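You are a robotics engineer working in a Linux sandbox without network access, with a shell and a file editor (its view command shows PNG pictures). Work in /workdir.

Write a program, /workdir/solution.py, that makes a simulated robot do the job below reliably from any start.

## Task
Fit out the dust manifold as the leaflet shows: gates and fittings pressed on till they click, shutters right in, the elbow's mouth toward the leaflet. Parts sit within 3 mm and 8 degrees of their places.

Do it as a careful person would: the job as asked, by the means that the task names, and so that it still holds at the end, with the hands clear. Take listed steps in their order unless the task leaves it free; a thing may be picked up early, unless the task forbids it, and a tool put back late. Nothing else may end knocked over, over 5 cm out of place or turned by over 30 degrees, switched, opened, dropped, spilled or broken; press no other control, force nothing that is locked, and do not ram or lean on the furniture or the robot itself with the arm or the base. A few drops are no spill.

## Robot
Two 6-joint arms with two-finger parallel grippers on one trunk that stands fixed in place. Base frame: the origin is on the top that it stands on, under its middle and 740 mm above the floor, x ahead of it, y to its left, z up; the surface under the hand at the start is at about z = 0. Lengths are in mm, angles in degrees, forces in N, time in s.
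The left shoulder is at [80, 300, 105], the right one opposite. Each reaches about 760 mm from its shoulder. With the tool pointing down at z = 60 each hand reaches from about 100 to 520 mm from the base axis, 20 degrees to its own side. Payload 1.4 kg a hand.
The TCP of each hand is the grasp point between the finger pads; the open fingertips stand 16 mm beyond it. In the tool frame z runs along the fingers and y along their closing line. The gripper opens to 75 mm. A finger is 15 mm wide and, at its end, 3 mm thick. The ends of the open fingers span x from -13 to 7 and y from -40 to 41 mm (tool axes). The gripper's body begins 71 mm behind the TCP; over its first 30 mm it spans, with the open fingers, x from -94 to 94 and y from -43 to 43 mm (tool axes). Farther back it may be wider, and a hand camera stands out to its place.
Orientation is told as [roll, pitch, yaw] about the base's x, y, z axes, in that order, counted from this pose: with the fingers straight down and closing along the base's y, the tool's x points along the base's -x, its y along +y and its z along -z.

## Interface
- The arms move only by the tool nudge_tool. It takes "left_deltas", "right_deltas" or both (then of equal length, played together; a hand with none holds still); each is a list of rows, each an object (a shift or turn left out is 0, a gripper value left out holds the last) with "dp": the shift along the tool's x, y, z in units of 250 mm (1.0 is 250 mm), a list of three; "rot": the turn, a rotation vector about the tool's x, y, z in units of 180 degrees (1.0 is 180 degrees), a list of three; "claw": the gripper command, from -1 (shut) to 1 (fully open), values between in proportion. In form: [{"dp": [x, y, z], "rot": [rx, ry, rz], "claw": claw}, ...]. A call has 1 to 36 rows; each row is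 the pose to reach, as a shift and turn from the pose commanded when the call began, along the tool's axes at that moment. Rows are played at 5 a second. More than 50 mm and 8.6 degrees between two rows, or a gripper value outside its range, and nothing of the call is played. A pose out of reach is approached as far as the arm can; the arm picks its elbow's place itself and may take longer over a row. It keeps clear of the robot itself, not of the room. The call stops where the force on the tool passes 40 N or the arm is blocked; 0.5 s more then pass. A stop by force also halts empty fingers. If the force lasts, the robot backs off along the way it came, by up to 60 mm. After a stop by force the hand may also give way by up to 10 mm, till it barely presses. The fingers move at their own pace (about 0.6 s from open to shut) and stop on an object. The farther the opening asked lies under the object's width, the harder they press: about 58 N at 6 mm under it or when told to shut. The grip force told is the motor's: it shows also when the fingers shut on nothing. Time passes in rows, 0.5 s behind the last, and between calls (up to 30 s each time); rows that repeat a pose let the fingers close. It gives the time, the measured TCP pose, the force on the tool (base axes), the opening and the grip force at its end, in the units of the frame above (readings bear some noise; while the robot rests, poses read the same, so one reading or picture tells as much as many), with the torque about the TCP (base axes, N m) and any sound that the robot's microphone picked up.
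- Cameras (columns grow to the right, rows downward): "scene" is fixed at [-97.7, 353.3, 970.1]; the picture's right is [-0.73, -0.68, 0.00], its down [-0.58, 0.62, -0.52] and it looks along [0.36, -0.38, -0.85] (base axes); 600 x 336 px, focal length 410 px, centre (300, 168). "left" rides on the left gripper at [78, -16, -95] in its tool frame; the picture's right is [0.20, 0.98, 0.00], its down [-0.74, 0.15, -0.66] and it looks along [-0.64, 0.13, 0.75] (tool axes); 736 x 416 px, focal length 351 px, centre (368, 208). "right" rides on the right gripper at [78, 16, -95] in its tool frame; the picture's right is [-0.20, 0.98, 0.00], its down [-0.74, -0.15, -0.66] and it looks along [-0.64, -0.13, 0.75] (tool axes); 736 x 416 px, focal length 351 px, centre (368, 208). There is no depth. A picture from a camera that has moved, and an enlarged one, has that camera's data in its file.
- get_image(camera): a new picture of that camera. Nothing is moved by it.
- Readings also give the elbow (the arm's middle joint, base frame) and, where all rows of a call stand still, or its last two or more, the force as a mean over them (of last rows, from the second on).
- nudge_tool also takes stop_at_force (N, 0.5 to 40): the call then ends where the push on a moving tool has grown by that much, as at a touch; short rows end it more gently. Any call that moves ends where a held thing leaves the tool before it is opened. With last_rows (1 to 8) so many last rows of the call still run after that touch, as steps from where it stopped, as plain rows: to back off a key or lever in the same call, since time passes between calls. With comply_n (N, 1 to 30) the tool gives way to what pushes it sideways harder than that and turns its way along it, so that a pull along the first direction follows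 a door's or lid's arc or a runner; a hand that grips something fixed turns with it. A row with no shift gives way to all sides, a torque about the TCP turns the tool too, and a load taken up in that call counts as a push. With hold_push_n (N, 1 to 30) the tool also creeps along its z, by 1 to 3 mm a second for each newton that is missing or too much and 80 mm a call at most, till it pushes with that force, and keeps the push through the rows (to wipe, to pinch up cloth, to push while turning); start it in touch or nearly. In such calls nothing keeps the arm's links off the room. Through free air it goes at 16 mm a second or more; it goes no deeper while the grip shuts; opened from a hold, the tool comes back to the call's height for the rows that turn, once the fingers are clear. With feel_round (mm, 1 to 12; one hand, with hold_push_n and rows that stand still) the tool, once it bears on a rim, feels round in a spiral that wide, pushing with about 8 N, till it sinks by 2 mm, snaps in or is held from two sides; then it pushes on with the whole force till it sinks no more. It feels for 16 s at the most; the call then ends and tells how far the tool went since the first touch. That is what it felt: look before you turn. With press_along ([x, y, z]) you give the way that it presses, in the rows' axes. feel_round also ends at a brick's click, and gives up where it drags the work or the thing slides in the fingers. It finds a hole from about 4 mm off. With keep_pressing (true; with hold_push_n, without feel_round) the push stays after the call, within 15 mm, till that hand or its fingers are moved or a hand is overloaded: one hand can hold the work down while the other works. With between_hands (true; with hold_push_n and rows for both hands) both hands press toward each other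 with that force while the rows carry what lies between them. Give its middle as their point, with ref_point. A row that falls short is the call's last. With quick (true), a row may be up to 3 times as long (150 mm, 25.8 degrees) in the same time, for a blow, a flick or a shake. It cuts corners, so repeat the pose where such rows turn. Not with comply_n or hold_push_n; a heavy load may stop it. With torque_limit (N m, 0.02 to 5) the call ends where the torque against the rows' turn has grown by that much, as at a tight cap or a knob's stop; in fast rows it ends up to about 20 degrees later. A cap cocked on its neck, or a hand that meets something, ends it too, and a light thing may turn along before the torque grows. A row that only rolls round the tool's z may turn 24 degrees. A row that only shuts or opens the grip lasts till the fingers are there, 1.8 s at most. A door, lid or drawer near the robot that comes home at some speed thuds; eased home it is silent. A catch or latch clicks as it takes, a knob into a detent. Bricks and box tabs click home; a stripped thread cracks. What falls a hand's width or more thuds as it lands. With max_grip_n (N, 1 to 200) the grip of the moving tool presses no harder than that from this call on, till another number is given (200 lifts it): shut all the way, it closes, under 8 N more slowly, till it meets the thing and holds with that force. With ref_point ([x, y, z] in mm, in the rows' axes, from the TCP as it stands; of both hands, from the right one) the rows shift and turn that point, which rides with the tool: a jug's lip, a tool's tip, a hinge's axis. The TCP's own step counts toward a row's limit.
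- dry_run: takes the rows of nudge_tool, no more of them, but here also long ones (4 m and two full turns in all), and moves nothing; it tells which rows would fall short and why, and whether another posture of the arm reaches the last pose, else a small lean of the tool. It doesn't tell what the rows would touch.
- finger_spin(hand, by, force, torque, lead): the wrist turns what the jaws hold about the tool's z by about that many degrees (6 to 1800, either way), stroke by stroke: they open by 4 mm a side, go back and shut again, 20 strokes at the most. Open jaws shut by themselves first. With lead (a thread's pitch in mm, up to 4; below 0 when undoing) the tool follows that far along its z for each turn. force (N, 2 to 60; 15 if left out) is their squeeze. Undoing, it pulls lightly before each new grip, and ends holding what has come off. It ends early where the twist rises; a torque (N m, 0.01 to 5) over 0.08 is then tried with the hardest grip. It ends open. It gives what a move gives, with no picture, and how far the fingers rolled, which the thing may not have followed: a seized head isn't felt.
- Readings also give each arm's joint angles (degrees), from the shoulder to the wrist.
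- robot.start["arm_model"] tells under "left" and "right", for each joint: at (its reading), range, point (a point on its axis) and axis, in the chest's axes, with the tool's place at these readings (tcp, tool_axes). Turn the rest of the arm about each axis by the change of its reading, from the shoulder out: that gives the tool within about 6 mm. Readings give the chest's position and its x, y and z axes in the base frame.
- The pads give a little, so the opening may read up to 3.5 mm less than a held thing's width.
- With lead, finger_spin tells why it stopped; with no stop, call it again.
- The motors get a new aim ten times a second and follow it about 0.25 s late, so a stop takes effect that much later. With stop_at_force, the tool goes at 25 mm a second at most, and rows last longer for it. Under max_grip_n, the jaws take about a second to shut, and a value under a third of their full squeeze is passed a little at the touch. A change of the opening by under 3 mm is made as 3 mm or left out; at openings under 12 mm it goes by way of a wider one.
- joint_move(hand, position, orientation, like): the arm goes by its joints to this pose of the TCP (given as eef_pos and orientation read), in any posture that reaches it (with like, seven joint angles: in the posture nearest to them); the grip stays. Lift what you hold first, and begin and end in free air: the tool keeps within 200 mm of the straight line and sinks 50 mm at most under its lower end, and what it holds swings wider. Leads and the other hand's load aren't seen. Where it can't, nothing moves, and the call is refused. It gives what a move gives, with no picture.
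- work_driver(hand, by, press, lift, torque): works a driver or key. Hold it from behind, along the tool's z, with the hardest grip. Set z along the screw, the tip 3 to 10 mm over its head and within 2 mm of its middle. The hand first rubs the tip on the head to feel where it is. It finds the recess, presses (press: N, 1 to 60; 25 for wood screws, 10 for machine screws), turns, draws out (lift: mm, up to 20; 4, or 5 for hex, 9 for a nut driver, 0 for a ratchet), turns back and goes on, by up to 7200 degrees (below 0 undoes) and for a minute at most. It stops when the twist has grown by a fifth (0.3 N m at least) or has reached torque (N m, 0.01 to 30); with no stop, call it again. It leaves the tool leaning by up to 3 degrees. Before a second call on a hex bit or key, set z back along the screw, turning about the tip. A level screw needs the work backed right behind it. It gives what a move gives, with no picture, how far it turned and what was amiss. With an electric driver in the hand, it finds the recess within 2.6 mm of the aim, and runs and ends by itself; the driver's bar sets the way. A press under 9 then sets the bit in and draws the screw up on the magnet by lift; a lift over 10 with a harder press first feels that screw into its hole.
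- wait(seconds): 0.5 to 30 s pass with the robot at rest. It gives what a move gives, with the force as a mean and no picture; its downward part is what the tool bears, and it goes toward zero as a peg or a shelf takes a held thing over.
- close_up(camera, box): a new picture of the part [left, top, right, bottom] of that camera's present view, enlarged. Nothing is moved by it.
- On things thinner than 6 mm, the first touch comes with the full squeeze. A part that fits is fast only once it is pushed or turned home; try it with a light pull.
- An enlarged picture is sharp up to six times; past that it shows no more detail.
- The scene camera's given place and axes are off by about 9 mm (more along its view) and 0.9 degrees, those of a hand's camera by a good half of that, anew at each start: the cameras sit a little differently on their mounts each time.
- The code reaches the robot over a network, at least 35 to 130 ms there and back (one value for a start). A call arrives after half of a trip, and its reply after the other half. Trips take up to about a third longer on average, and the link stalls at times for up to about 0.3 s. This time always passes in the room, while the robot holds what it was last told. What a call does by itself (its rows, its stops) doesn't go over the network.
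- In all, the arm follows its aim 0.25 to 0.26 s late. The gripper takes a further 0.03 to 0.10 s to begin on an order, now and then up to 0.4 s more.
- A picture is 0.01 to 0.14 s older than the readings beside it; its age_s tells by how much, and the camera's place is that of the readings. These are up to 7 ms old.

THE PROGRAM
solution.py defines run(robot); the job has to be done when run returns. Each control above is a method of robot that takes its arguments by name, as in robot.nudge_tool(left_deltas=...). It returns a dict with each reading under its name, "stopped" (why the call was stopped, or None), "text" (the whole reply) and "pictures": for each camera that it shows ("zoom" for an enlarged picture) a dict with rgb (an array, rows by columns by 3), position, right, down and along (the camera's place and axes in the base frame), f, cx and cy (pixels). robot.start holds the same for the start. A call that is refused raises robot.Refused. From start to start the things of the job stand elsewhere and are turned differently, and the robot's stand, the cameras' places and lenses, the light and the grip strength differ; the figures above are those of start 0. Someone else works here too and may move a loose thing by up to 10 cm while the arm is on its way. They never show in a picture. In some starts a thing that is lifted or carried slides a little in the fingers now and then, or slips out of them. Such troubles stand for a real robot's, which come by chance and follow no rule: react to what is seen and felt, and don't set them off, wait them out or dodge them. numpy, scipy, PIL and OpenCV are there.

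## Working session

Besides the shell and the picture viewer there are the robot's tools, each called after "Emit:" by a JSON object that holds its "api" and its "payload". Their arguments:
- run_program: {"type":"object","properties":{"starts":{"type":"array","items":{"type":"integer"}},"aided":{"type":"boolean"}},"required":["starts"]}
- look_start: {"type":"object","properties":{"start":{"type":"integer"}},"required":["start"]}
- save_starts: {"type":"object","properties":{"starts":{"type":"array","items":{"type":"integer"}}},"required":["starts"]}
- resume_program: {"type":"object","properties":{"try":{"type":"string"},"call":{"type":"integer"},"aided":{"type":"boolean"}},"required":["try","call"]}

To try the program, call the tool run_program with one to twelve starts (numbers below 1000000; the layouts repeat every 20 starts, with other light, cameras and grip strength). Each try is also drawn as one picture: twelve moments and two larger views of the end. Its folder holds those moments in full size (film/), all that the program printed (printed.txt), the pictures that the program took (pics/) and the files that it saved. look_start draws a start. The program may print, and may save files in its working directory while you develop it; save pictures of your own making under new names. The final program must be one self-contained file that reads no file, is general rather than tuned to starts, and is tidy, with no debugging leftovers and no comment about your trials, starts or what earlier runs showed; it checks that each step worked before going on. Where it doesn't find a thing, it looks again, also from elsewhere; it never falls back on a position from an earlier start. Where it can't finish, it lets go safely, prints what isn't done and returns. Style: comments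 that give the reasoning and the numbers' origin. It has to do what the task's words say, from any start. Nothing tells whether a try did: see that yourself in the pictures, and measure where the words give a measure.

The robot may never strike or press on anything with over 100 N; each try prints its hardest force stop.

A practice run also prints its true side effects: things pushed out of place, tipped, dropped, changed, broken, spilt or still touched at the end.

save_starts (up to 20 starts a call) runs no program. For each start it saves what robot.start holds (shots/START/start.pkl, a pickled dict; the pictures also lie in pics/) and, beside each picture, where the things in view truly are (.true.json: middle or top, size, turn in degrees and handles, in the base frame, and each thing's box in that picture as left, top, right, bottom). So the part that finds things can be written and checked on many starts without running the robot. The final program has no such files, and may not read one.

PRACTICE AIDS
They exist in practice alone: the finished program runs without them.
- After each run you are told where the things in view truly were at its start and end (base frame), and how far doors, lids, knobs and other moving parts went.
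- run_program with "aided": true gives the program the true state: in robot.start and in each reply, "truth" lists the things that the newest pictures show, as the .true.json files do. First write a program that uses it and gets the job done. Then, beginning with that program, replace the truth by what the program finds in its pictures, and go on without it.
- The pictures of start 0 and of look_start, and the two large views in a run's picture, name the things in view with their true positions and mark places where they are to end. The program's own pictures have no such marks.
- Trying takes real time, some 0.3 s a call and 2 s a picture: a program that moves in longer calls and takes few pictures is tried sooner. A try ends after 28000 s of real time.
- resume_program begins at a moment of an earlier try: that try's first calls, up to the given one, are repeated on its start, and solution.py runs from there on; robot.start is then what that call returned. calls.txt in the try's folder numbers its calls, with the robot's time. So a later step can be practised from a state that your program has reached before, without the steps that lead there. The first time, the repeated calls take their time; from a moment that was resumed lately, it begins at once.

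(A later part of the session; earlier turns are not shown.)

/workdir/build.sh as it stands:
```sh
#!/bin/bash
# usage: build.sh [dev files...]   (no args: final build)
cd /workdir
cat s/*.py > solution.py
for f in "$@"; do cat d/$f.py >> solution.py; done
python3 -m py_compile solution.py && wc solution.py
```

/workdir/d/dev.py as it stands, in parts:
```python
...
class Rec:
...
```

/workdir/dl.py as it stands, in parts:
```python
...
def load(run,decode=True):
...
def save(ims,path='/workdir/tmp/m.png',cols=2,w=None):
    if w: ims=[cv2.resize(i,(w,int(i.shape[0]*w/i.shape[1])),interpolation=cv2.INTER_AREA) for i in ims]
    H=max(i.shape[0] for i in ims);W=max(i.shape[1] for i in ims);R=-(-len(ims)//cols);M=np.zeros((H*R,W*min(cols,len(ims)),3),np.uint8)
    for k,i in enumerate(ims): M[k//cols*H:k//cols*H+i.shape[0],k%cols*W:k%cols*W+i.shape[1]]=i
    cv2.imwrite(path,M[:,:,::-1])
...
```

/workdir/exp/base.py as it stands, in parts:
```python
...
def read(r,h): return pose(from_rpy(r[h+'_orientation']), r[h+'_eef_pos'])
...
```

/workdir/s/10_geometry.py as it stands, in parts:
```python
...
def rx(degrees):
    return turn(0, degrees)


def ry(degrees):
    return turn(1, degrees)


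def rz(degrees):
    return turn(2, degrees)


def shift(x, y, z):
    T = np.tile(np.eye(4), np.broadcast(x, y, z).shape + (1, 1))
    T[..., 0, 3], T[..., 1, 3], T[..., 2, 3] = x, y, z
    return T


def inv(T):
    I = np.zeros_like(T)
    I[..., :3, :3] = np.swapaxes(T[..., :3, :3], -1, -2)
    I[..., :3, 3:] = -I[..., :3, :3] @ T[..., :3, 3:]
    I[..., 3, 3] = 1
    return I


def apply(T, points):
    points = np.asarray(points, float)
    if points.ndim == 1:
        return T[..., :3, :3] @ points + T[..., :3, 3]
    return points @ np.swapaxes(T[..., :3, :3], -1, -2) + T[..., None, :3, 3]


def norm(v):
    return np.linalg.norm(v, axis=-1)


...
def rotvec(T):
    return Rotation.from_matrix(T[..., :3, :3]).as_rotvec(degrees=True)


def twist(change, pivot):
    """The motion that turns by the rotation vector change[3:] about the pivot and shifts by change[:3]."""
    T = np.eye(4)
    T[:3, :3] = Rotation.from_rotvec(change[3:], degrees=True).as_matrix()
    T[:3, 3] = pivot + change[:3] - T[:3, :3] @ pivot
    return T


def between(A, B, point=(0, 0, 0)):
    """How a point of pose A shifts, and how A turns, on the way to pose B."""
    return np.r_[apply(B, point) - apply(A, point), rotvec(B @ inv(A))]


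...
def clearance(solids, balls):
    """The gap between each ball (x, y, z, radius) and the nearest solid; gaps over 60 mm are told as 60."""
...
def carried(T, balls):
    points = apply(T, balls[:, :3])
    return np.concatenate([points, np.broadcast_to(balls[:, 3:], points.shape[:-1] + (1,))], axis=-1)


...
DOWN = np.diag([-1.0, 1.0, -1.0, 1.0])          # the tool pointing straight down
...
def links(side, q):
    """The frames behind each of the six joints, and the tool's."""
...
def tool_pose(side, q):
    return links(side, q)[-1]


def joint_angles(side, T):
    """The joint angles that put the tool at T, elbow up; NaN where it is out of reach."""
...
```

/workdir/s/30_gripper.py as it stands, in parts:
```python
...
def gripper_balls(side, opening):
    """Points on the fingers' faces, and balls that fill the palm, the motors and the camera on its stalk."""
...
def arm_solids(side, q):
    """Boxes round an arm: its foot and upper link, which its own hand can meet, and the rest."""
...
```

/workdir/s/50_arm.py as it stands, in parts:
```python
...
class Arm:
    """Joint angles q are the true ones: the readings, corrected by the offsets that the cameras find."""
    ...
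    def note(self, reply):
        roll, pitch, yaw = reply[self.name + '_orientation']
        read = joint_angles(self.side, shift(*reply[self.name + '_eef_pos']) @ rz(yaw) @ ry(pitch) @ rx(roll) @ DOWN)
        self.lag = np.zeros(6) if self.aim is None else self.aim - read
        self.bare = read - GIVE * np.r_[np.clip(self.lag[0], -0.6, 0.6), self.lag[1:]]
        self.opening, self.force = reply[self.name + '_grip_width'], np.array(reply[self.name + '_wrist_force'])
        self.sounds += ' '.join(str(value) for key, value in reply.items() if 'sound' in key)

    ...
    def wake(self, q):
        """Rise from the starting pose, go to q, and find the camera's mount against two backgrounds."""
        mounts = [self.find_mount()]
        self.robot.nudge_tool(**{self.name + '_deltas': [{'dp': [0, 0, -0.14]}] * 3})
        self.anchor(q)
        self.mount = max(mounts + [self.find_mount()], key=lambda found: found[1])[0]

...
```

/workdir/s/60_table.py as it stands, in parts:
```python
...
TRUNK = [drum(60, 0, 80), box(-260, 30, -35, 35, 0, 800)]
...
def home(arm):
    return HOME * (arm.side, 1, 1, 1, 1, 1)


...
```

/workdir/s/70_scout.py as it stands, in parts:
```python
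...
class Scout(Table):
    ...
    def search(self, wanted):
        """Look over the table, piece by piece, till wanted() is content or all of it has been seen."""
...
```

Emit:
{"api": "run_program", "payload": {"starts": [16], "aided": true}}

```text
start 16: the program crashed; ended at 39 s after 20 calls; force stops 0; side effects: none; picture: runs/009_start16/film.png
truly, at the start (base frame, mm): gate shutter middle [254.0, -187.0, 10.0], turned -96.0 degrees; gate shutter middle [250.0, -340.0, 10.0], turned -80.0 degrees; gate shutter middle [146.0, 18.0, 10.0], turned 95.0 degrees; gate shutter middle [267.0, -640.0, 10.0], turned 154.0 degrees; red blast gate middle [378.0, -280.0, 25.0], turned 168.0 degrees; black elbow middle [511.0, 126.0, 23.0], turned -64.0 degrees; yellow blast gate middle [388.0, -116.0, 25.0], turned 101.0 degrees; grey reducer middle [635.0, -623.0, 21.0], turned -70.0 degrees; green blast gate middle [270.0, -490.0, 25.0], turned -69.0 degrees; ribbed hose cuff middle [132.0, 141.0, 27.0], turned 61.0 degrees; blue blast gate middle [227.0, -106.0, 25.0], turned -69.0 degrees; blanking cap middle [55.0, -459.0, 12.0], turned 32.0 degrees; model slat middle [346.0, 409.0, 5.0], turned 0.0 degrees; model slat middle [354.0, 456.0, 5.0], turned 0.0 degrees; model slat middle [342.0, 503.0, 5.0], turned 0.0 degrees; leaflet middle [656.0, -259.0, 133.0], turned -87.0 degrees
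truly, at the end (base frame, mm): gate shutter middle [254.0, -187.0, 10.0], turned -96.0 degrees; gate shutter middle [250.0, -340.0, 10.0], turned -80.0 degrees; gate shutter middle [146.0, 18.0, 10.0], turned 95.0 degrees; gate shutter middle [267.0, -640.0, 10.0], turned 154.0 degrees; red blast gate middle [378.0, -280.0, 25.0], turned 168.0 degrees; black elbow middle [511.0, 126.0, 23.0], turned -64.0 degrees; yellow blast gate middle [388.0, -116.0, 25.0], turned 101.0 degrees; grey reducer middle [635.0, -623.0, 21.0], turned -70.0 degrees; green blast gate middle [270.0, -490.0, 25.0], turned -69.0 degrees; ribbed hose cuff middle [132.0, 141.0, 27.0], turned 61.0 degrees; blue blast gate middle [227.0, -106.0, 25.0], turned -69.0 degrees; blanking cap middle [55.0, -459.0, 12.0], turned 32.0 degrees; leaflet middle [656.0, -259.0, 133.0], turned -87.0 degrees; pointed infill middle [380.0, -746.0, 10.0], turned 0.0 degrees
  [6] right hand out of reach, approached as far as the arm can: row 1 (row 1: joint 4 at its end (1 is at the shoulder); short by 14.0 mm and 0.0 degrees)
[15] sight left 0.36 q [ -23.  -28.  102.   63.    2. -100.] miss 0 -> [-2.92 11.23  5.4   0.93  2.69  0.31]
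[19] sight left 0.53 q [-21.  64.  26.  73. -69. 106.] miss [-10.41 -14.55 -24.87   1.47   2.66  -1.78] -> [ 0.05 -0.   -0.32  0.01  0.02 -0.  ]
  [20] stopped: stopped in row 10 (left hand): the arm was blocked; the commanded pose is now the measured one
Traceback (most recent call last):
  File "solution.py", line 1165, in run
    S.calibrate()
    ~~~~~~~~~~~^^
  File "solution.py", line 1079, in calibrate
    if self.go_to_best(arm, qs, unlike / far):
       ~~~~~~~~~~~~~~~^^^^^^^^^^^^^^^^^^^^^^^
  File "solution.py", line 1058, in go_to_best
    return any(self.go(arm, q) for q in itertools.islice(roomy, 6))
  File "solution.py", line 1058, in <genexpr>
    return any(self.go(arm, q) for q in itertools.islice(roomy, 6))
               ~~~~~~~^^^^^^^^
  File "solution.py", line 998, in go
    arm.follow([q], learn=False)
    ~~~~~~~~~~^^^^^^^^^^^^^^^^^^
  File "solution.py", line 766, in follow
    self.play(rows + rows[-1:] * 2, opening)
    ~~~~~~~~~^^^^^^^^^^^^^^^^^^^^^^^^^^^^^^^
  File "solution.py", line 744, in play
    raise Setback(f'the {self.name} arm was stopped: {trouble}')
<run_path>.Setback: the left arm was stopped: stopped in row 10 (left hand): the arm was blocked; the commanded pose is now the measured one
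```

```bash
cd /workdir && cat > tmp/t3.py <<'E'
exec(open('/workdir/dl.py').read())
L=load('009')
for n,name,kw,r in L:
    if name in('nudge_tool','joint_move'):
        print(n,name,len(kw.get('left_deltas',[])),r['time_s'],r['left_joint angles'],r['left_eef_pos'],r['left_wrist_force'])
        if r['stopped']:
            print(r['text'])
            prev=[e for e in L if e[0]<n and 'left_eef_pos' in e[3]][-1][3]
            o=prev['left_orientation'];T=shift(*prev['left_eef_pos'])@rz(o[2])@ry(o[1])@rx(o[0])@DOWN
            for row in kw['left_deltas']:
                P=T@shift(*np.array(row['dp'])*250)@twist(np.r_[0,0,0,np.array(row['rot'])*180],np.zeros(3));print(joint_angles(1,P),P[:3,3])
E
python3 tmp/t3.py
```

```text
2 nudge_tool 3 1.4 [0.7, 25.1, 0.0, 68.7, 85.3, 89.3, 1.1] [400.1, 292.9, 146.8] [-0.9, 0.5, -0.3]
3 joint_move 0 2.7 [-24.6, -16.0, 0.0, 83.7, 77.1, 89.8, -0.1] [290.7, 405.0, 285.7] [-1.1, -0.7, 0.3]
6 nudge_tool 0 4.0 [-24.6, -15.2, 0.0, 84.3, 76.1, 89.8, -0.1] [296.1, 407.7, 280.6] [0.9, -0.5, 1.8]
7 joint_move 0 5.2 [-24.6, -15.2, 0.0, 84.4, 76.0, 89.8, -0.1] [296.1, 407.7, 280.5] [0.2, -1.2, 1.6]
9 nudge_tool 25 11.2 [-45.3, -37.1, 0.0, 139.8, 68.7, 20.8, 106.2] [279.1, 279.2, 229.3] [0.0, 2.0, 1.2]
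10 nudge_tool 3 12.4 [-45.5, -34.9, 0.0, 139.2, 69.8, 20.9, 106.8] [282.1, 283.0, 227.2] [-1.1, -0.7, -0.4]
12 nudge_tool 36 20.4 [13.5, -27.8, 0.0, 109.6, 59.3, 81.7, -68.6] [328.1, 252.8, 232.5] [-0.5, 0.5, -0.6]
13 nudge_tool 8 22.6 [23.6, -26.6, 0.0, 104.5, 57.6, 92.4, -100.1] [356.1, 225.2, 286.0] [-1.3, 1.5, -0.8]
14 nudge_tool 3 23.8 [23.3, -28.0, 0.0, 104.3, 57.4, 91.7, -100.2] [352.8, 226.7, 294.4] [0.4, -0.9, -0.9]
16 nudge_tool 36 32.8 [20.5, 63.0, 0.0, 22.4, 69.9, 21.5, 104.3] [510.1, -50.0, 222.1] [-3.0, 1.7, -0.7]
17 nudge_tool 1 33.6 [20.5, 63.0, 0.0, 25.3, 70.5, 21.2, 104.7] [508.8, -49.7, 207.7] [-7.4, 1.8, -1.9]
18 nudge_tool 3 34.8 [20.4, 61.8, 0.0, 27.7, 69.5, 21.0, 104.6] [507.8, -48.3, 208.9] [-14.6, 3.0, -5.0]
20 nudge_tool 10 39.1 [43.4, 3.8, 0.0, 104.6, 4.9, 61.0, 110.2] [327.3, -113.6, 282.9] [0.8, -1.8, 0.8]
time_s: 39.1
left_eef_pos: [327.3, -113.6, 282.9]
left_orientation: [-66.5, 29.8, 27.7]
left_wrist_force: [0.8, -1.8, 0.8]
left_mean force: [1.19, -0.62, 0.91]
left_ft_torque: [0.03, 0.02, 0.04]
left_grip_width: 75.0
left_finger_force: 0.2
left_joint angles: [43.4, 3.8, 0.0, 104.6, 4.9, 61.0, 110.2]
left_elbow: [87.2, 274.1, 368.1]
right_eef_pos: [295.6, -409.8, 275.7]
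right_orientation: [-0.3, -34.2, -25.6]
right_wrist_force: [-0.1, -0.5, -0.1]
right_mean force: [-0.3, 0.27, -0.85]
right_ft_torque: [0.03, 0.02, -0.05]
right_grip_width: 75.0
right_finger_force: 0.1
right_joint angles: [-24.6, -15.1, 0.0, 85.3, 75.6, 90.8, 0.8]
right_elbow: [16.1, -280.0, 360.1]
left joints allow a turn about the tool's z of: [230.0, 0.0]
chest position: [0.1, -0.0, 105.2]
chest axes: [[1.0, 0.0, 0.0], [0.0, 1.0, 0.0], [0.0, 0.0, 1.0]]
stops so far: 1
stopped in row 10 (left hand): the arm was blocked; the commanded pose is now the measured one
[-24.46  54.92  41.42  62.36 -62.35 105.53] [480.95 -74.94 187.79]
[-27.3   48.2   49.88  54.71 -57.67 106.5 ] [462.51 -91.25 198.47]
[-30.11  41.2   58.84  46.85 -52.96 107.46] [ 442.21 -104.37  209.37]
[-32.91  34.05  68.05  38.9  -48.24 108.43] [ 420.29 -114.05  220.37]
[-35.69  26.8   77.4   30.94 -43.49 109.4 ] [ 397.01 -120.07  231.31]
[-38.46  19.46  86.83  22.99 -38.71 110.38] [ 372.66 -122.23  241.98]
[-41.21  12.05  96.3   15.08 -33.9  111.37] [ 347.55 -120.35  252.14]
[-43.96   4.57 105.8    7.25 -29.04 112.36] [ 322.05 -114.31  261.46]
[-43.96   4.57 105.8    7.25 -29.04 112.36] [ 322.05 -114.31  261.46]
[-43.96   4.57 105.8    7.25 -29.04 112.36] [ 322.05 -114.31  261.46]
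```

View /workdir/runs/009_start16/film.png

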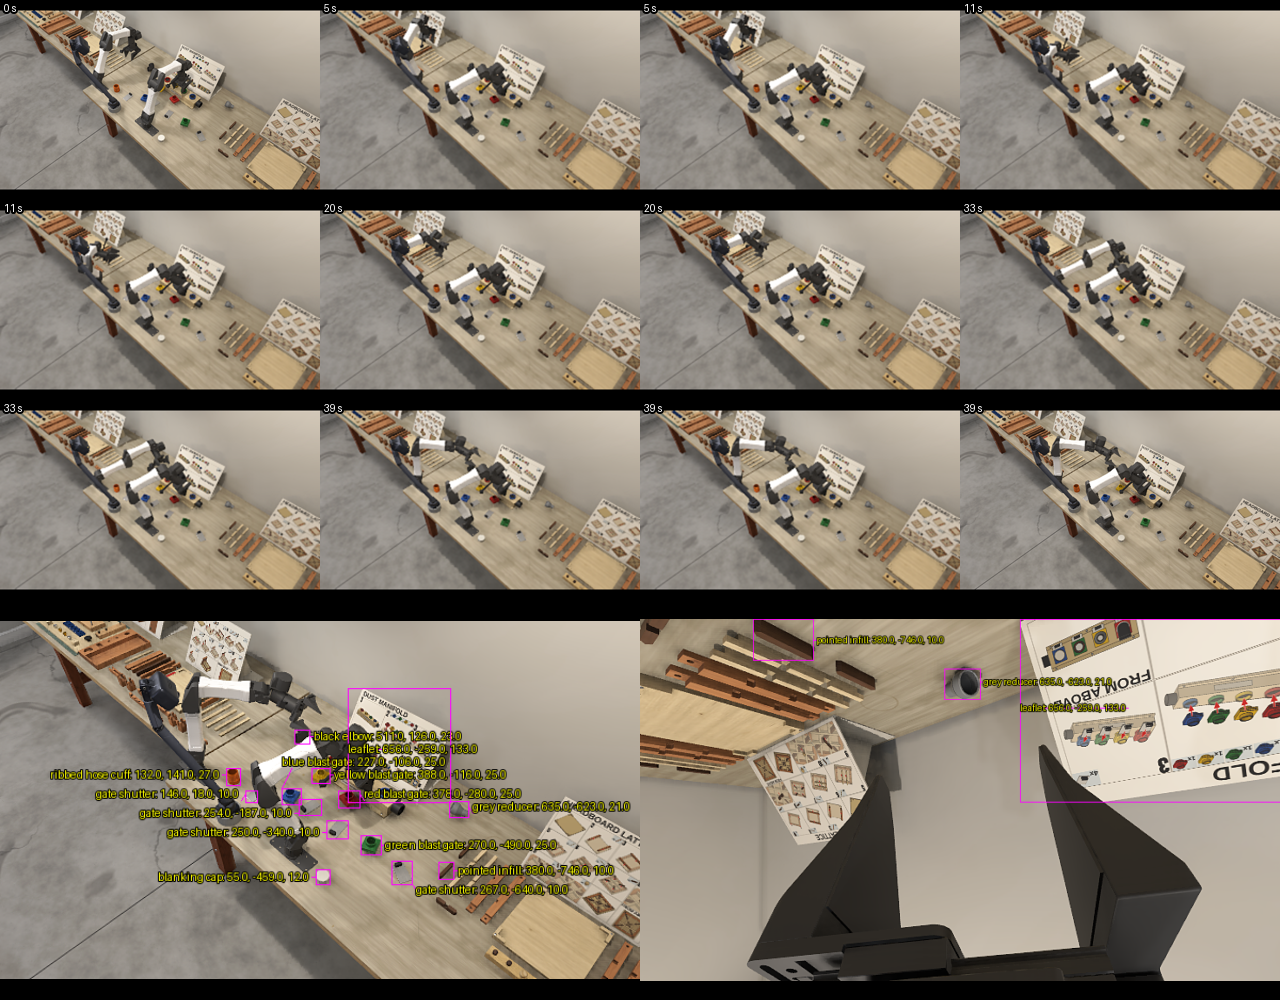

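```bash
cd /workdir && cat > tmp/t3.py <<'E'
exec(open('/workdir/dl.py').read())
L=load('009');C=None
def pose_of(p,o): return shift(*p)@rz(o[2])@ry(o[1])@rx(o[0])@DOWN
for n,name,kw,r in L:
    if name=='joint_move' and kw['hand']=='left': C=pose_of(kw['position'],kw['orientation'])
    if name=='nudge_tool' and C is not None and 'left_deltas' in kw:
        rows=[C@shift(*np.array(row['dp'])*250)@twist(np.r_[0,0,0,np.array(row['rot'])*180],np.zeros(3)) for row in kw['left_deltas']];C=rows[-1]
        M=pose_of(r['left_eef_pos'],r['left_orientation'])
        print(n,joint_angles(1,C),joint_angles(1,M),r['left_joint angles'],between(M,C))
    if name=='note:calib': print(kw['values'])
E
python3 tmp/t3.py; cat runs/009_start16/calls.txt
```

```text
9 [ 45.98 -37.2  140.48  68.09 -70.58 112.11] [ 45.33 -37.12 139.85  68.58 -69.16 106.3 ] [-45.3, -37.1, 0.0, 139.8, 68.7, 20.8, 106.2] [ 2.55  4.97  0.76 -5.14  2.64  2.41]
10 [ 45.98 -35.   138.28  70.09 -70.58 112.11] [ 45.53 -34.92 139.17  69.78 -69.11 106.72] [-45.5, -34.9, 0.0, 139.2, 69.8, 20.9, 106.8] [ 3.11  4.85  7.84 -4.32  1.88  2.14]
12 [-14.   -27.22 108.46  58.24  -7.35 -70.83] [-13.39 -27.72 109.5   59.46  -8.43 -68.72] [13.5, -27.8, 0.0, 109.6, 59.3, 81.7, -68.6] [ 8.36 -1.17  8.85  1.62 -2.5  -1.53]
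13 [ -24.05  -26.09  103.37   56.44    3.04 -101.04] [ -23.64  -26.6   104.56   57.6     2.38 -100.04] [23.6, -26.6, 0.0, 104.5, 57.6, 92.4, -100.1] [ 5.72 -3.04 10.33  0.34 -2.12 -0.65]
14 [ -22.65  -28.29  103.37   56.44    1.04 -101.04] [ -23.27  -27.97  104.34   57.44    1.74 -100.15] [23.3, -28.0, 0.0, 104.3, 57.4, 91.7, -100.2] [ 2.82 -0.03 11.68 -0.72 -2.16 -0.5 ]
[  -0.      0.21   -2.8     5.73   -0.1    -0.15    0.1    -0.03   -0.01    0.      0.      0.      0.      0.      0.      0.      0.      0.    454.47 -270.16   -2.61]
16 [-19.97  63.8   22.18  70.59 -69.99 105.53] [-20.48  63.59  21.22  70.76 -68.54 104.09] [20.5, 63.0, 0.0, 22.4, 69.9, 21.5, 104.3] [ 2.97  3.69 -2.42 -0.63  2.73  0.39]
17 [-19.97  63.8   22.18  70.59 -69.99 105.53] [-20.5   63.05  25.24  70.62 -68.76 104.64] [20.5, 63.0, 0.0, 25.3, 70.5, 21.2, 104.7] [ 4.27  3.39 11.98 -1.7  -0.97  0.35]
18 [-19.97  61.6   22.18  68.59 -69.99 105.53] [-20.38  61.92  27.31  69.73 -69.01 104.51] [20.4, 61.8, 0.0, 27.7, 69.5, 21.0, 104.6] [ 3.26  2.71 32.6  -2.92 -4.94  0.34]
[  -0.72    1.67   -1.16    3.56    0.4     2.03    0.05   -0.16    0.      0.      0.      0.      0.      0.      0.      0.      0.      0.    461.63 -260.15   -0.69]
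20 [-43.8    2.26 107.15   3.23 -28.33 111.09] [-43.42   3.86 104.57   4.86 -28.96 110.21] [43.4, 3.8, 0.0, 104.6, 4.9, 61.0, 110.2] [-5.58  3.25 -1.67 -0.5   0.16  0.51]
1 0.1 s get_image
2 1.4 s nudge_tool
3 2.7 s joint_move
4 2.8 s get_image
5 3.0 s get_image
6 4.0 s nudge_tool
7 5.2 s joint_move
8 5.3 s get_image
9 11.2 s nudge_tool
10 12.4 s nudge_tool
11 12.5 s get_image
12 20.4 s nudge_tool
13 22.6 s nudge_tool
14 23.8 s nudge_tool
15 23.9 s get_image
16 32.8 s nudge_tool
17 33.6 s nudge_tool
18 34.8 s nudge_tool
19 34.9 s get_image
20 39.1 s nudge_tool
```

```bash
cd /workdir && cat > d/dry.py <<'E'
def run(robot):
    robot = Rec(robot); t0 = _time.time()
    arms = [Arm(robot, n) for n in ('left', 'right')]
    for a in arms: a.wake(home(a))
    a = arms[0]; rng = np.random.default_rng(1)
    for k in range(700):
        if k % 2:
            q = np.r_[a.aim[:3], rng.uniform(-20, 86), rng.choice([-1, 1]) * rng.uniform(45, 86), rng.uniform(-116, 116)]
        else:
            while True:
                q = rng.uniform([-110, -70, 100, -10, -50, -116], [110, 50, 172, 86, 50, 116]); T = tool_pose(1, q)
                if 10 < T[2, 3] < 130 and norm(T[:2, 3] - (60, 300)) < 210 and T[2, 2] < -0.5: break
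        path = np.linspace(a.aim, q, 25)[1:]
        steps = inv(tool_pose(1, a.aim)) @ tool_pose(1, path)
        rows = [{'dp': (T[:3, 3] / 250).tolist(), 'rot': (rotvec(T) / 180).tolist()} for T in steps]
        robot.note('path', path=path)
        try: r = robot.dry_run(left_deltas=rows)
        except robot.Refused as e: print('refused', e)
        if k < 8: print(q, r['text'][:700])
        if _time.time() - t0 > 420: break
    print(k)
E
./build.sh dev dry; python3 - <<'E'
exec(open('/workdir/dl.py').read())
for n,name,kw,r in load('009'):
    if 'left_ft_torque' in r: print(n,r['left_wrist_force'],r['left_ft_torque'])
E
```

```text
 1180  7842 59082 solution.py
0 [-1.2, 0.0, -0.7] [-0.01, 0.0, 0.01]
2 [-0.9, 0.5, -0.3] [-0.01, -0.06, 0.0]
3 [-1.1, -0.7, 0.3] [-0.02, 0.02, 0.01]
6 [0.9, -0.5, 1.8] [-0.04, 0.02, -0.01]
7 [0.2, -1.2, 1.6] [0.01, 0.02, -0.01]
9 [0.0, 2.0, 1.2] [0.14, -0.07, -0.05]
10 [-1.1, -0.7, -0.4] [0.11, -0.1, -0.06]
12 [-0.5, 0.5, -0.6] [-0.01, 0.06, -0.01]
13 [-1.3, 1.5, -0.8] [0.01, 0.04, -0.01]
14 [0.4, -0.9, -0.9] [0.03, 0.06, 0.02]
16 [-3.0, 1.7, -0.7] [0.01, -0.06, -0.01]
17 [-7.4, 1.8, -1.9] [0.03, -0.02, 0.04]
18 [-14.6, 3.0, -5.0] [0.02, -0.08, 0.03]
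20 [0.8, -1.8, 0.8] [0.03, 0.02, 0.04]
```

Emit:
{"api": "run_program", "payload": {"starts": [16], "aided": true}}

```text
start 16: the program ran to its end; ended at 77 s after 708 calls; force stops 0; side effects: none; picture: runs/010_start16/film.png
truly, at the start (base frame, mm): gate shutter middle [254.0, -187.0, 10.0], turned -96.0 degrees; gate shutter middle [250.0, -340.0, 10.0], turned -80.0 degrees; gate shutter middle [146.0, 18.0, 10.0], turned 95.0 degrees; gate shutter middle [267.0, -640.0, 10.0], turned 154.0 degrees; red blast gate middle [378.0, -280.0, 25.0], turned 168.0 degrees; black elbow middle [511.0, 126.0, 23.0], turned -64.0 degrees; yellow blast gate middle [388.0, -116.0, 25.0], turned 101.0 degrees; grey reducer middle [635.0, -623.0, 21.0], turned -70.0 degrees; green blast gate middle [270.0, -490.0, 25.0], turned -69.0 degrees; ribbed hose cuff middle [132.0, 141.0, 27.0], turned 61.0 degrees; blue blast gate middle [227.0, -106.0, 25.0], turned -69.0 degrees; blanking cap middle [55.0, -459.0, 12.0], turned 32.0 degrees; model slat middle [346.0, 409.0, 5.0], turned 0.0 degrees; model slat middle [354.0, 456.0, 5.0], turned 0.0 degrees; model slat middle [342.0, 503.0, 5.0], turned 0.0 degrees; leaflet middle [656.0, -259.0, 133.0], turned -87.0 degrees
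truly, at the end (base frame, mm): gate shutter middle [254.0, -187.0, 10.0], turned -96.0 degrees; gate shutter middle [250.0, -340.0, 10.0], turned -80.0 degrees; gate shutter middle [146.0, 18.0, 10.0], turned 95.0 degrees; gate shutter middle [267.0, -640.0, 10.0], turned 154.0 degrees; red blast gate middle [378.0, -280.0, 25.0], turned 168.0 degrees; black elbow middle [511.0, 126.0, 23.0], turned -64.0 degrees; yellow blast gate middle [388.0, -116.0, 25.0], turned 101.0 degrees; grey reducer middle [635.0, -623.0, 21.0], turned -70.0 degrees; green blast gate middle [270.0, -490.0, 25.0], turned -69.0 degrees; ribbed hose cuff middle [132.0, 141.0, 27.0], turned 61.0 degrees; blue blast gate middle [227.0, -106.0, 25.0], turned -69.0 degrees; blanking cap middle [55.0, -459.0, 12.0], turned 32.0 degrees; model slat middle [346.0, 409.0, 5.0], turned 0.0 degrees; model slat middle [354.0, 456.0, 5.0], turned 0.0 degrees; model slat middle [342.0, 503.0, 5.0], turned 0.0 degrees; forked post middle [180.0, 461.0, 10.0], turned 0.0 degrees
  [6] right hand out of reach, approached as far as the arm can: row 1 (row 1: joint 4 at its end (1 is at the shoulder); short by 14.0 mm and 0.0 degrees)
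[  3.54 -56.1  144.89  64.56  11.3   96.81] every row is in reach
[  25.    -15.     85.    -15.8    63.83 -101.53] every row is in reach
[ 36.3  -15.29 142.23  70.61  22.65 -31.32] left hand would fall short: row 22, 23, 24 (row 22: the arm would meet the robot's body; short by 12.0 mm and 3.0 degrees; no clear posture reaches the last pose from here)
[ 25.   -15.    85.    27.53  60.08 -90.54] every row is in reach
[-23.65 -42.17 160.57  27.45  47.47  29.06] every row is in reach
[ 25.   -15.    85.    53.52  57.67 -24.23] every row is in reach
[-92.41 -37.39 141.5   67.32 -23.28 -50.3 ] every row is in reach
[ 25.   -15.    85.    67.4   75.58 -86.58] every row is in reach
699
```

```bash
cd /workdir && cat > tmp/t4.py <<'E'
exec(open('/workdir/dl.py').read())
import re,collections
L=load('010',False);Q=[];bad=[];why=collections.Counter();kind=[]
k=0
for n,name,kw,r in L:
    if name=='note:path': path=kw['path']
    if name=='dry_run':
        m=re.search(r'row ([\d, ]+) \(row \d+: (.*?);',r['text'])
        rows=[int(x) for x in re.findall(r'\d+',m.group(1))] if m else []
        if m: why[m.group(2)]+=1
        first=min(rows) if rows else 99
        for i,q in enumerate(path):
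            if i+1<=first: Q.append(q);bad.append(i+1==first);kind.append(k%2)
        if m and k%2: print(path[first-1],r['text'][27:150])
        k+=1
print(why)
Q=np.array(Q);bad=np.array(bad);kind=np.array(kind);pickle.dump((Q,bad,kind),open('tmp/dry.pkl','wb'))
hand=gripper_balls(1,75)
own=np.array([clearance(arm_solids(1,q)[0],carried(tool_pose(1,q),hand)).min() for q in Q])
print(np.sort(own[bad&(kind==0)]));print(np.percentile(own[~bad],[0,.5,1,2,5]))
E
python3 tmp/t4.py
```

```text
[ 25.   -15.    85.   -19.98  81.29  94.38]  row 24 (row 24: the arm can't take that pose from this posture; short by 13.0 mm and 266.0 degrees; another posture of the
[ 25.   -15.    85.   -19.41  82.56  98.59]  row 24 (row 24: the arm can't take that pose from this posture; short by 13.0 mm and 262.0 degrees; another posture of the
[ 25.   -15.    85.   -14.71  74.84 105.79]  row 24 (row 24: the arm can't take that pose from this posture; short by 14.0 mm and 267.0 degrees; another posture of the
[  25.    -15.     85.    -12.65  -70.24 -114.5 ]  row 24 (row 24: the arm can't take that pose from this posture; short by 15.0 mm and 267.0 degrees; another posture of the
Counter({"the arm would meet the robot's body": 217, 'joint 6 at its end (1 is at the shoulder)': 6, "the arm can't take that pose from this posture": 4, 'joint 4 at its end (1 is at the shoulder)': 1})
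[-29.93 -25.84 -25.6  -25.16 -25.03 -24.78 -24.7  -24.42 -24.14 -23.93 -23.8  -23.59 -23.16 -22.95 -22.81 -22.14 -21.84 -21.79 -21.52 -21.5  -21.48 -21.47 -20.89 -20.58
 -20.09 -19.59 -19.52 -19.43 -18.97 -18.81 -18.73 -18.66 -18.66 -18.57 -18.3  -17.45 -17.34 -16.86 -16.86 -16.7  -16.69 -16.65 -16.55 -16.53 -16.48 -16.19 -16.15 -16.14
 -16.12 -15.94 -15.93 -15.49 -15.17 -15.1  -15.01 -14.89 -14.86 -14.78 -14.71 -14.71 -14.68 -14.58 -14.09 -14.07 -13.84 -13.68 -13.67 -13.53 -13.53 -13.52 -13.52 -13.34
 -13.28 -13.27 -13.11 -13.11 -13.06 -12.95 -12.87 -12.71 -12.46 -12.43 -12.38 -12.33 -12.24 -12.11 -12.11 -12.06 -12.06 -12.06 -12.01 -11.94 -11.83 -11.8  -11.76 -11.74
 -11.6  -11.59 -11.57 -11.47 -11.4  -11.27 -11.22 -11.19 -11.1  -11.09 -11.02 -10.99 -10.86 -10.74 -10.71 -10.68 -10.57 -10.56 -10.5  -10.4  -10.17 -10.04  -9.99  -9.99
  -9.94  -9.85  -9.85  -9.83  -9.73  -9.5   -9.4   -9.37  -9.35  -9.25  -9.23  -9.19  -9.16  -8.87  -8.87  -8.68  -8.48  -8.12  -7.93  -7.81  -7.79  -7.72  -7.7   -7.69
  -7.59  -7.41  -7.12  -7.06  -6.98  -6.94  -6.89  -6.77  -6.61  -6.37  -6.14  -6.09  -6.05  -5.81  -5.43  -4.71  -4.67  -4.65  -4.53  -4.29  -4.17  -3.86  -3.83  -3.83
  -3.35  -2.9   -2.05  -1.78  -1.23  -1.12  -1.1   -0.98  -0.8   -0.57   0.05   0.11   0.14   0.24   0.45   1.61   2.15   2.56   2.57   2.65   2.99   3.73   5.19   5.19
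   6.91   6.98   7.17   7.43   7.51   7.98  10.27  12.58  12.66  14.4   15.02  15.17  15.56  15.63  16.81  17.24  17.6   18.13  22.47  24.6   27.72  29.63  30.84  34.21
  40.23  40.99  42.9   46.52  49.6   53.42  56.93  60.  ]
[-22.96  -7.86  -4.1    1.72  16.61]
```

```bash
cd /workdir && cat > tmp/t4.py <<'E'
exec(open('/workdir/dl.py').read())
Q,bad,kind=pickle.load(open('tmp/dry.pkl','rb'))
hand=gripper_balls(1,75)
for q in Q[bad&(kind==0)]:
    r=carried(tool_pose(1,q),hand);g=clearance(arm_solids(1,q)[0],r)
    if g.min()>3: i=g.argmin();print(q,g.min().round(1),hand[i],r[i],clearance(TRUNK,r).min(),tool_pose(1,q)[:3,3])
for q in ([45.5,-35,139,69.8,-69.1,106.5],[-20.4,61.9,27.3,69.7,-69,104.5]):
    fr=links(1,q);print(apply(inv(fr[2])@fr[6],[78,-16,-95]),apply(inv(fr[3])@fr[6],[78,-16,-95]))
E
python3 tmp/t4.py
```

```text
[ 55.07  -7.03 133.3   70.57  11.36  30.64] 12.7 [  86.  -18. -105.   18.] [160.99 325.73 156.42  18.  ] 60.0 [116.73 400.06  50.3 ]
[-65.62 -59.01 152.66  46.99 -23.46 -96.38] 22.5 [-71.44 -61.5  -62.     0.  ] [ 44.24 188.73 119.61   0.  ] 60.0 [118.98 106.59  99.68]
[-88.6   -3.49 130.16  69.05  -1.95 -50.71] 15.0 [  7.5 -37.5  16.    0. ] [ 72.52 192.89  39.87   0.  ] 11.126926779139247 [ 91.89 156.68  45.52]
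[-86.08 -40.23 127.67  72.22 -13.35 -79.75] 53.4 [  7.5 -60.7 -52.    0. ] [ 78.84 206.52 171.21   0.  ] 46.73934464943494 [ 75.32 130.99 144.25]
[-31.36  -2.91 135.74  84.57 -30.4   80.55] 7.4 [-74.3  60.7 -52.    0. ] [104.49 245.4  126.33   0.  ] 60.0 [ 84.37 142.76  95.21]
[-68.31 -18.36 143.14  67.64  32.8  -87.02] 7.0 [-94.  -61.5 -62.    0. ] [ 98.3  235.71  91.76   0.  ] 60.0 [225.77 226.89  80.05]
[-51.02   8.2  128.04  74.92  -7.97  57.64] 17.2 [-3.7 37.5 16.   0. ] [ 88.84 202.17  42.24   0.  ] 49.74814227215363 [ 94.89 161.69  43.19]
[-74.6   13.71 121.78  82.06   3.92  69.47] 29.6 [-3.7 37.5 16.   0. ] [ 75.21 199.31  54.63   0.  ] 33.7565356143584 [ 67.7  160.05  45.77]
[-37.77   0.18 132.63  74.41 -12.98  52.67] 15.6 [ 7.5  40.99 11.    0.  ] [ 84.   211.16  59.49   0.  ] 60.0 [105.75 174.15  55.81]
[ 79.15 -46.06 160.78  44.96  34.23 -73.4 ] 14.4 [-30. -32. -74.  12.] [ 23.68 405.09  89.48  12.  ] 60.0 [-41.46 452.77  59.76]
[ 88.89  10.36 135.88  72.6   22.64 -73.27] 30.8 [-27.6  -49.83 -25.     0.  ] [  6.   385.86  68.43   0.  ] 60.0 [-40.74 413.13  37.74]
[ 82.92   1.69 126.64  77.87 -18.66 108.16] 49.6 [-94.   61.5 -62.    0. ] [ 80.09 408.84 133.5    0.  ] 60.0 [173.47 460.42  62.2 ]
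[-56.82 -30.42 158.16  33.48 -25.96  64.56] 16.8 [-50.93  60.7  -52.     0.  ] [113.15 180.4   32.71   0.  ] 19.905705876740228 [ 59.61 102.29  28.91]
[-59.12 -61.67 161.64  42.19 -29.43  48.74] 15.2 [ -5.  32. -74.  12.] [ 62.29 193.89  97.7   12.  ] 29.65945640513239 [ 37.36 122.54  69.18]
[104.57 -21.11 143.51  65.66 -36.56  94.01] 7.2 [-94.   61.5 -62.    0. ] [ 66.13 377.83  96.65   0.  ] 60.0 [154.39 470.76  90.58]
[ 76.95  -2.33 132.39  76.44  12.3  -42.17] 5.2 [  7.5  -40.99  11.     0.  ] [ 34.28 374.45  65.87   0.  ] 60.0 [ 20.76 415.37  65.57]
[-76.33 -18.01 147.3   36.9   43.58  30.92] 10.3 [  86.  -18. -105.   18.] [ 68.8  190.51  52.91  18.  ] 60.0 [197.89 148.83  34.37]
[  70.42  -34.31  151.98   53.6     7.64 -110.21] 12.6 [-80. -32. -74.  12.] [103.06 390.44  89.43  12.  ] 60.0 [ 56.41 477.97  34.1 ]
[ 59.13 -34.95 162.77  33.32  45.47 -65.74] 15.6 [-71.44 -61.5  -62.     0.  ] [ 85.89 419.48  30.88   0.  ] 60.0 [  3.03 490.57  59.36]
[-83.49 -10.2  132.01  72.46 -18.99 -61.34] 27.7 [  7.5  -43.19  -3.     0.  ] [ 40.86 203.04  73.03   0.  ] 17.652952773595167 [ 57.52 166.32  55.59]
[-67.76  -8.98 132.39  68.59  25.52 -88.7 ] 56.9 [-94.  -61.5 -62.    0. ] [103.25 190.46 107.38   0.  ] 60.0 [228.44 182.28  80.5 ]
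[ 69.72 -52.48 161.92  38.87   6.16 106.9 ] 18.1 [-54.7   55.87 -40.     0.  ] [ 94.03 413.95  40.76   0.  ] 60.0 [152.07 479.86  40.07]
[ 79.45  18.98 119.83  80.16  -4.29  20.74] 17.6 [-3.7 37.5 16.   0. ] [ 73.31 410.33  41.77   0.  ] 60.0 [111.35 422.96  50.12]
[-82.08   0.67 123.88  58.57 -35.6  -23.74] 46.5 [  86.  -18. -105.   18.] [ 70.75 175.33 141.82  18.  ] -28.93229153931425 [ 6.87 83.88 62.44]
[-74.51 -54.79 145.54  50.69 -11.79 -88.62] 42.9 [-37.61 -61.5  -62.     0.  ] [ 74.09 187.4  137.12   0.  ] 54.32895036280679 [122.84 107.34 121.18]
[-27.02  17.29 133.07  75.43 -24.49  60.91] 24.6 [-8.38 37.5  11.    0.  ] [ 85.43 191.36  49.33   0.  ] 60.0 [107.92 158.91  43.13]
[-71.84   8.7  128.98  70.04 -19.52  19.25] 5.2 [ 7.5 40.2 16.   0. ] [ 51.1  195.11  30.19   0.  ] 14.58245323107029 [ 33.92 157.35  44.57]
[102.49   5.7  126.16  71.72 -21.76  97.3 ] 60.0 [-3.7 37.5 16.   0. ] [134.4  468.72  53.93   0.  ] 60.0 [118.9  506.56  52.1 ]
[-93.35 -34.31 156.15  36.67  35.93 -81.79] 34.2 [-94.  -61.5 -62.    0. ] [ 66.33 167.87  45.83   0.  ] 39.41041656502817 [182.58 120.35  72.1 ]
[-82.13  19.68 112.33  79.91 -16.54   5.33] 40.2 [  86.  -18. -105.   18.] [ 35.71 138.16 196.31  18.  ] -17.569913104068377 [ 32.65 123.46  60.22]
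[-25.01 -37.32 159.38  50.75 -36.12  91.67] 7.5 [-30.  32. -74.  12.] [109.49 203.58  93.13  12.  ] 60.0 [115.51 126.74  54.93]
[-67.93 -37.61 151.07  42.33 -18.21 -96.01] 41.0 [-82.72 -61.5  -62.     0.  ] [ 44.73 169.81  96.19   0.  ] 43.124317290488385 [130.19  99.19  49.5 ]
[ 73.92  -7.38 132.67  74.87 -12.11  15.38] 3.7 [  86.  -18. -105.   18.] [139.1  344.99 200.26  18.  ] 60.0 [132.23 383.46  69.04]
[ 61.24 -56.69 159.77  48.38   9.18  90.33] 8.0 [-26.56  44.6  -12.     0.  ] [112.4  410.36  30.4    0.  ] 60.0 [156.09 439.97  37.68]
[-29.59 -11.36 138.03  75.25 -10.98 107.9 ] 6.9 [-94.   61.5 -62.    0. ] [119.67 275.63 124.51   0.  ] 60.0 [134.77 173.83  47.89]
[ 289.98 -106.72   82.52] [  49.99 -106.72    5.6 ]
[ 285.76 -107.46   82.52] [  46.04 -107.46    6.98]
```

```bash
cd /workdir && ls runs/009_start16/film; python3 - <<'E'
from PIL import Image
import glob
fs=sorted(glob.glob('/workdir/runs/009_start16/film/*.png'))
im=[Image.open(f) for f in fs];print(im[0].size)
W,H=im[0].size
M=Image.new('RGB',(1500,750))
M.paste(im[3].crop((int(W*.15),0,int(W*.5),int(H*.62))).resize((750,750),Image.LANCZOS),(0,0))
M.paste(im[8].crop((int(W*.3),0,int(W*.65),int(H*.62))).resize((750,750),Image.LANCZOS),(750,0))
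M.save('/workdir/tmp/m.png')
E
```

```text
00_0s.png
01_5s.png
02_5s.png
03_11s.png
04_11s.png
05_20s.png
06_20s.png
07_33s.png
08_33s.png
09_39s.png
10_39s.png
11_39s.png
(640, 400)
```

View /workdir/tmp/m.png

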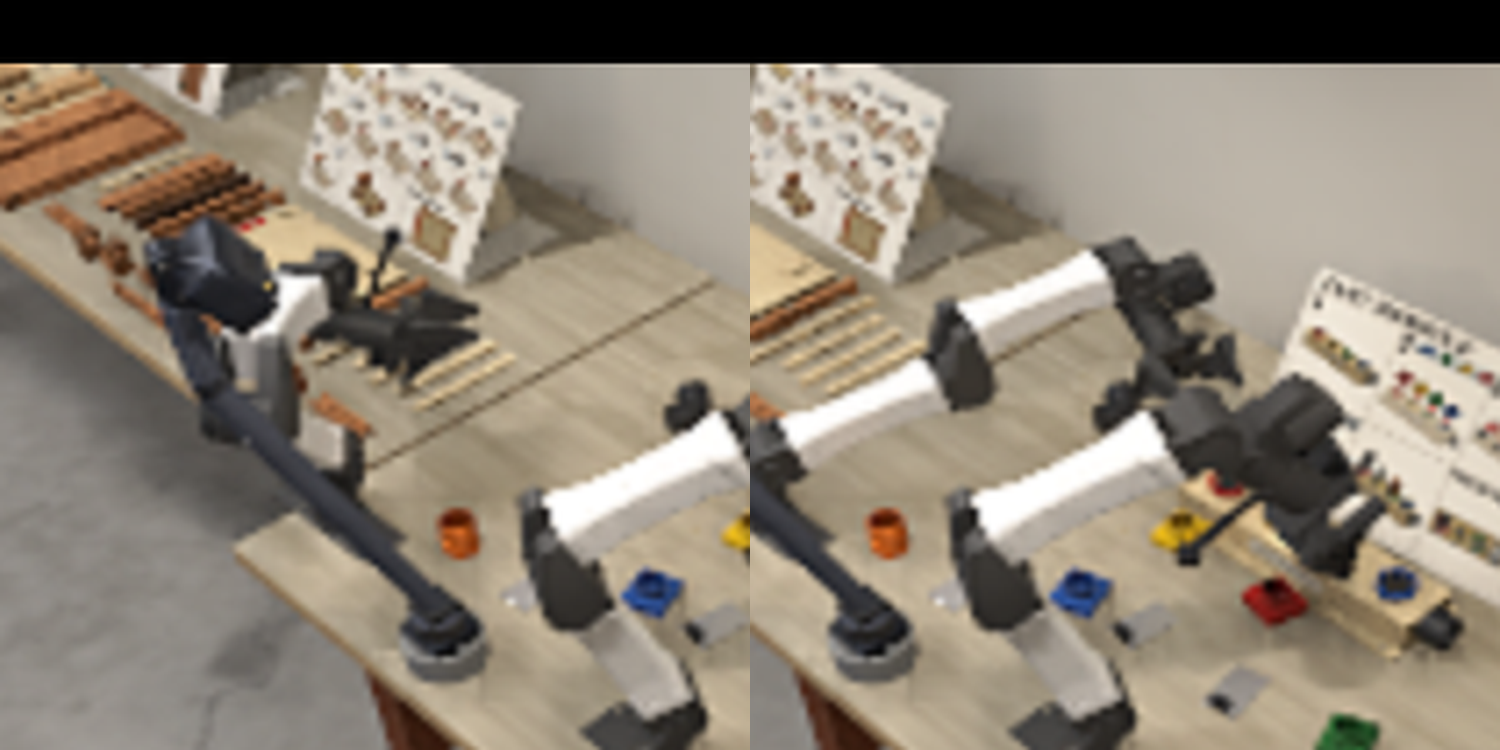

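```bash
cd /workdir && cat > tmp/t4.py <<'E'
exec(open('/workdir/dl.py').read())
from scipy.optimize import minimize, differential_evolution
Q,bad,kind=pickle.load(open('tmp/dry.pkl','rb'))
m=kind==0;Q=Q[m];bad=bad[m]
T=tool_pose(1,Q);near=norm(T[:,:2,3]-(60,300))<300;keep=near&((T[:,2,3]<170)|bad);Q,bad,T=Q[keep],bad[keep],T[keep];print(len(Q),bad.sum())
up=inv(links(1,Q)[1])@T
tr=clearance(TRUNK,carried(T,gripper_balls(1,75))).min(1)
def sd(p,c,h,r=0):
    d=np.abs(p-c)-h;return norm(np.maximum(d,0))+np.minimum(d.max(-1),0)-r
H=gripper_balls(1,75);W=carried(T,H);U=carried(up,H)
def gaps(x):
    a=(sd(W[...,:3],np.array([60,300,0]),np.array([0,0,x[0]]),x[1])-W[...,3]).min(1)
    b=(sd(W[...,:3],np.array([60+x[8],300,0]),np.array([x[2],x[3],x[4]]),x[5])-W[...,3]).min(1)
    c=(sd(U[...,:3],np.array([0,0,132]),np.array([0,0,132]),x[6])-U[...,3]).min(1)
    return np.min([a,b,c,tr-x[7]],axis=0)
def cost(x):
    g=gaps(x);return np.logaddexp(0,g[bad]/4).sum()*3+np.logaddexp(0,-g[~bad]/4).sum()
r=minimize(cost,[100,55,30,100,20,20,50,10,0],method='Powell',options=dict(maxfev=1500));print(r.x,r.fun)
g=gaps(r.x);print(np.sort(g[bad])[-30:],np.percentile(g[~bad],[0,1,2,5,10,20]))
for i in np.flatnonzero(bad&(g>8)): print(Q[i],T[i,:3,3],g[i].round())
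E
time python3 tmp/t4.py
```

```text
3905 224
[106.43  45.61  25.48  99.1   55.97  11.03  44.78 -20.42   4.86] 732.7332560736025
[ 0.22  0.54  0.58  1.02  1.06  1.19  1.25  1.56  1.59  1.78  2.78  2.85  3.05  3.09  3.31  3.71  3.79  5.88  6.54  9.65 11.97 13.07 15.33 23.46 36.21 42.99 45.06 47.16
 53.61 55.67] [-16.77  -7.08  -3.68   2.89   9.75  20.4 ]
[-65.62 -59.01 152.66  46.99 -23.46 -96.38] [118.98 106.59  99.68] 36.0
[-86.08 -40.23 127.67  72.22 -13.35 -79.75] [ 75.32 130.99 144.25] 56.0
[-68.31 -18.36 143.14  67.64  32.8  -87.02] [225.77 226.89  80.05] 12.0
[ 82.92   1.69 126.64  77.87 -18.66 108.16] [173.47 460.42  62.2 ] 45.0
[-71.77 -45.25 146.17  64.02  36.3  -99.86] [230.22 209.61 129.25] 10.0
[104.57 -21.11 143.51  65.66 -36.56  94.01] [154.39 470.76  90.58] 15.0
[-67.76  -8.98 132.39  68.59  25.52 -88.7 ] [228.44 182.28  80.5 ] 43.0
[-74.51 -54.79 145.54  50.69 -11.79 -88.62] [122.84 107.34 121.18] 54.0
[102.49   5.7  126.16  71.72 -21.76  97.3 ] [118.9  506.56  52.1 ] 47.0
[-93.35 -34.31 156.15  36.67  35.93 -81.79] [182.58 120.35  72.1 ] 13.0
[-67.93 -37.61 151.07  42.33 -18.21 -96.01] [130.19  99.19  49.5 ] 23.0
real	1m13.576s
user	1m13.698s
sys	0m0.148s
```

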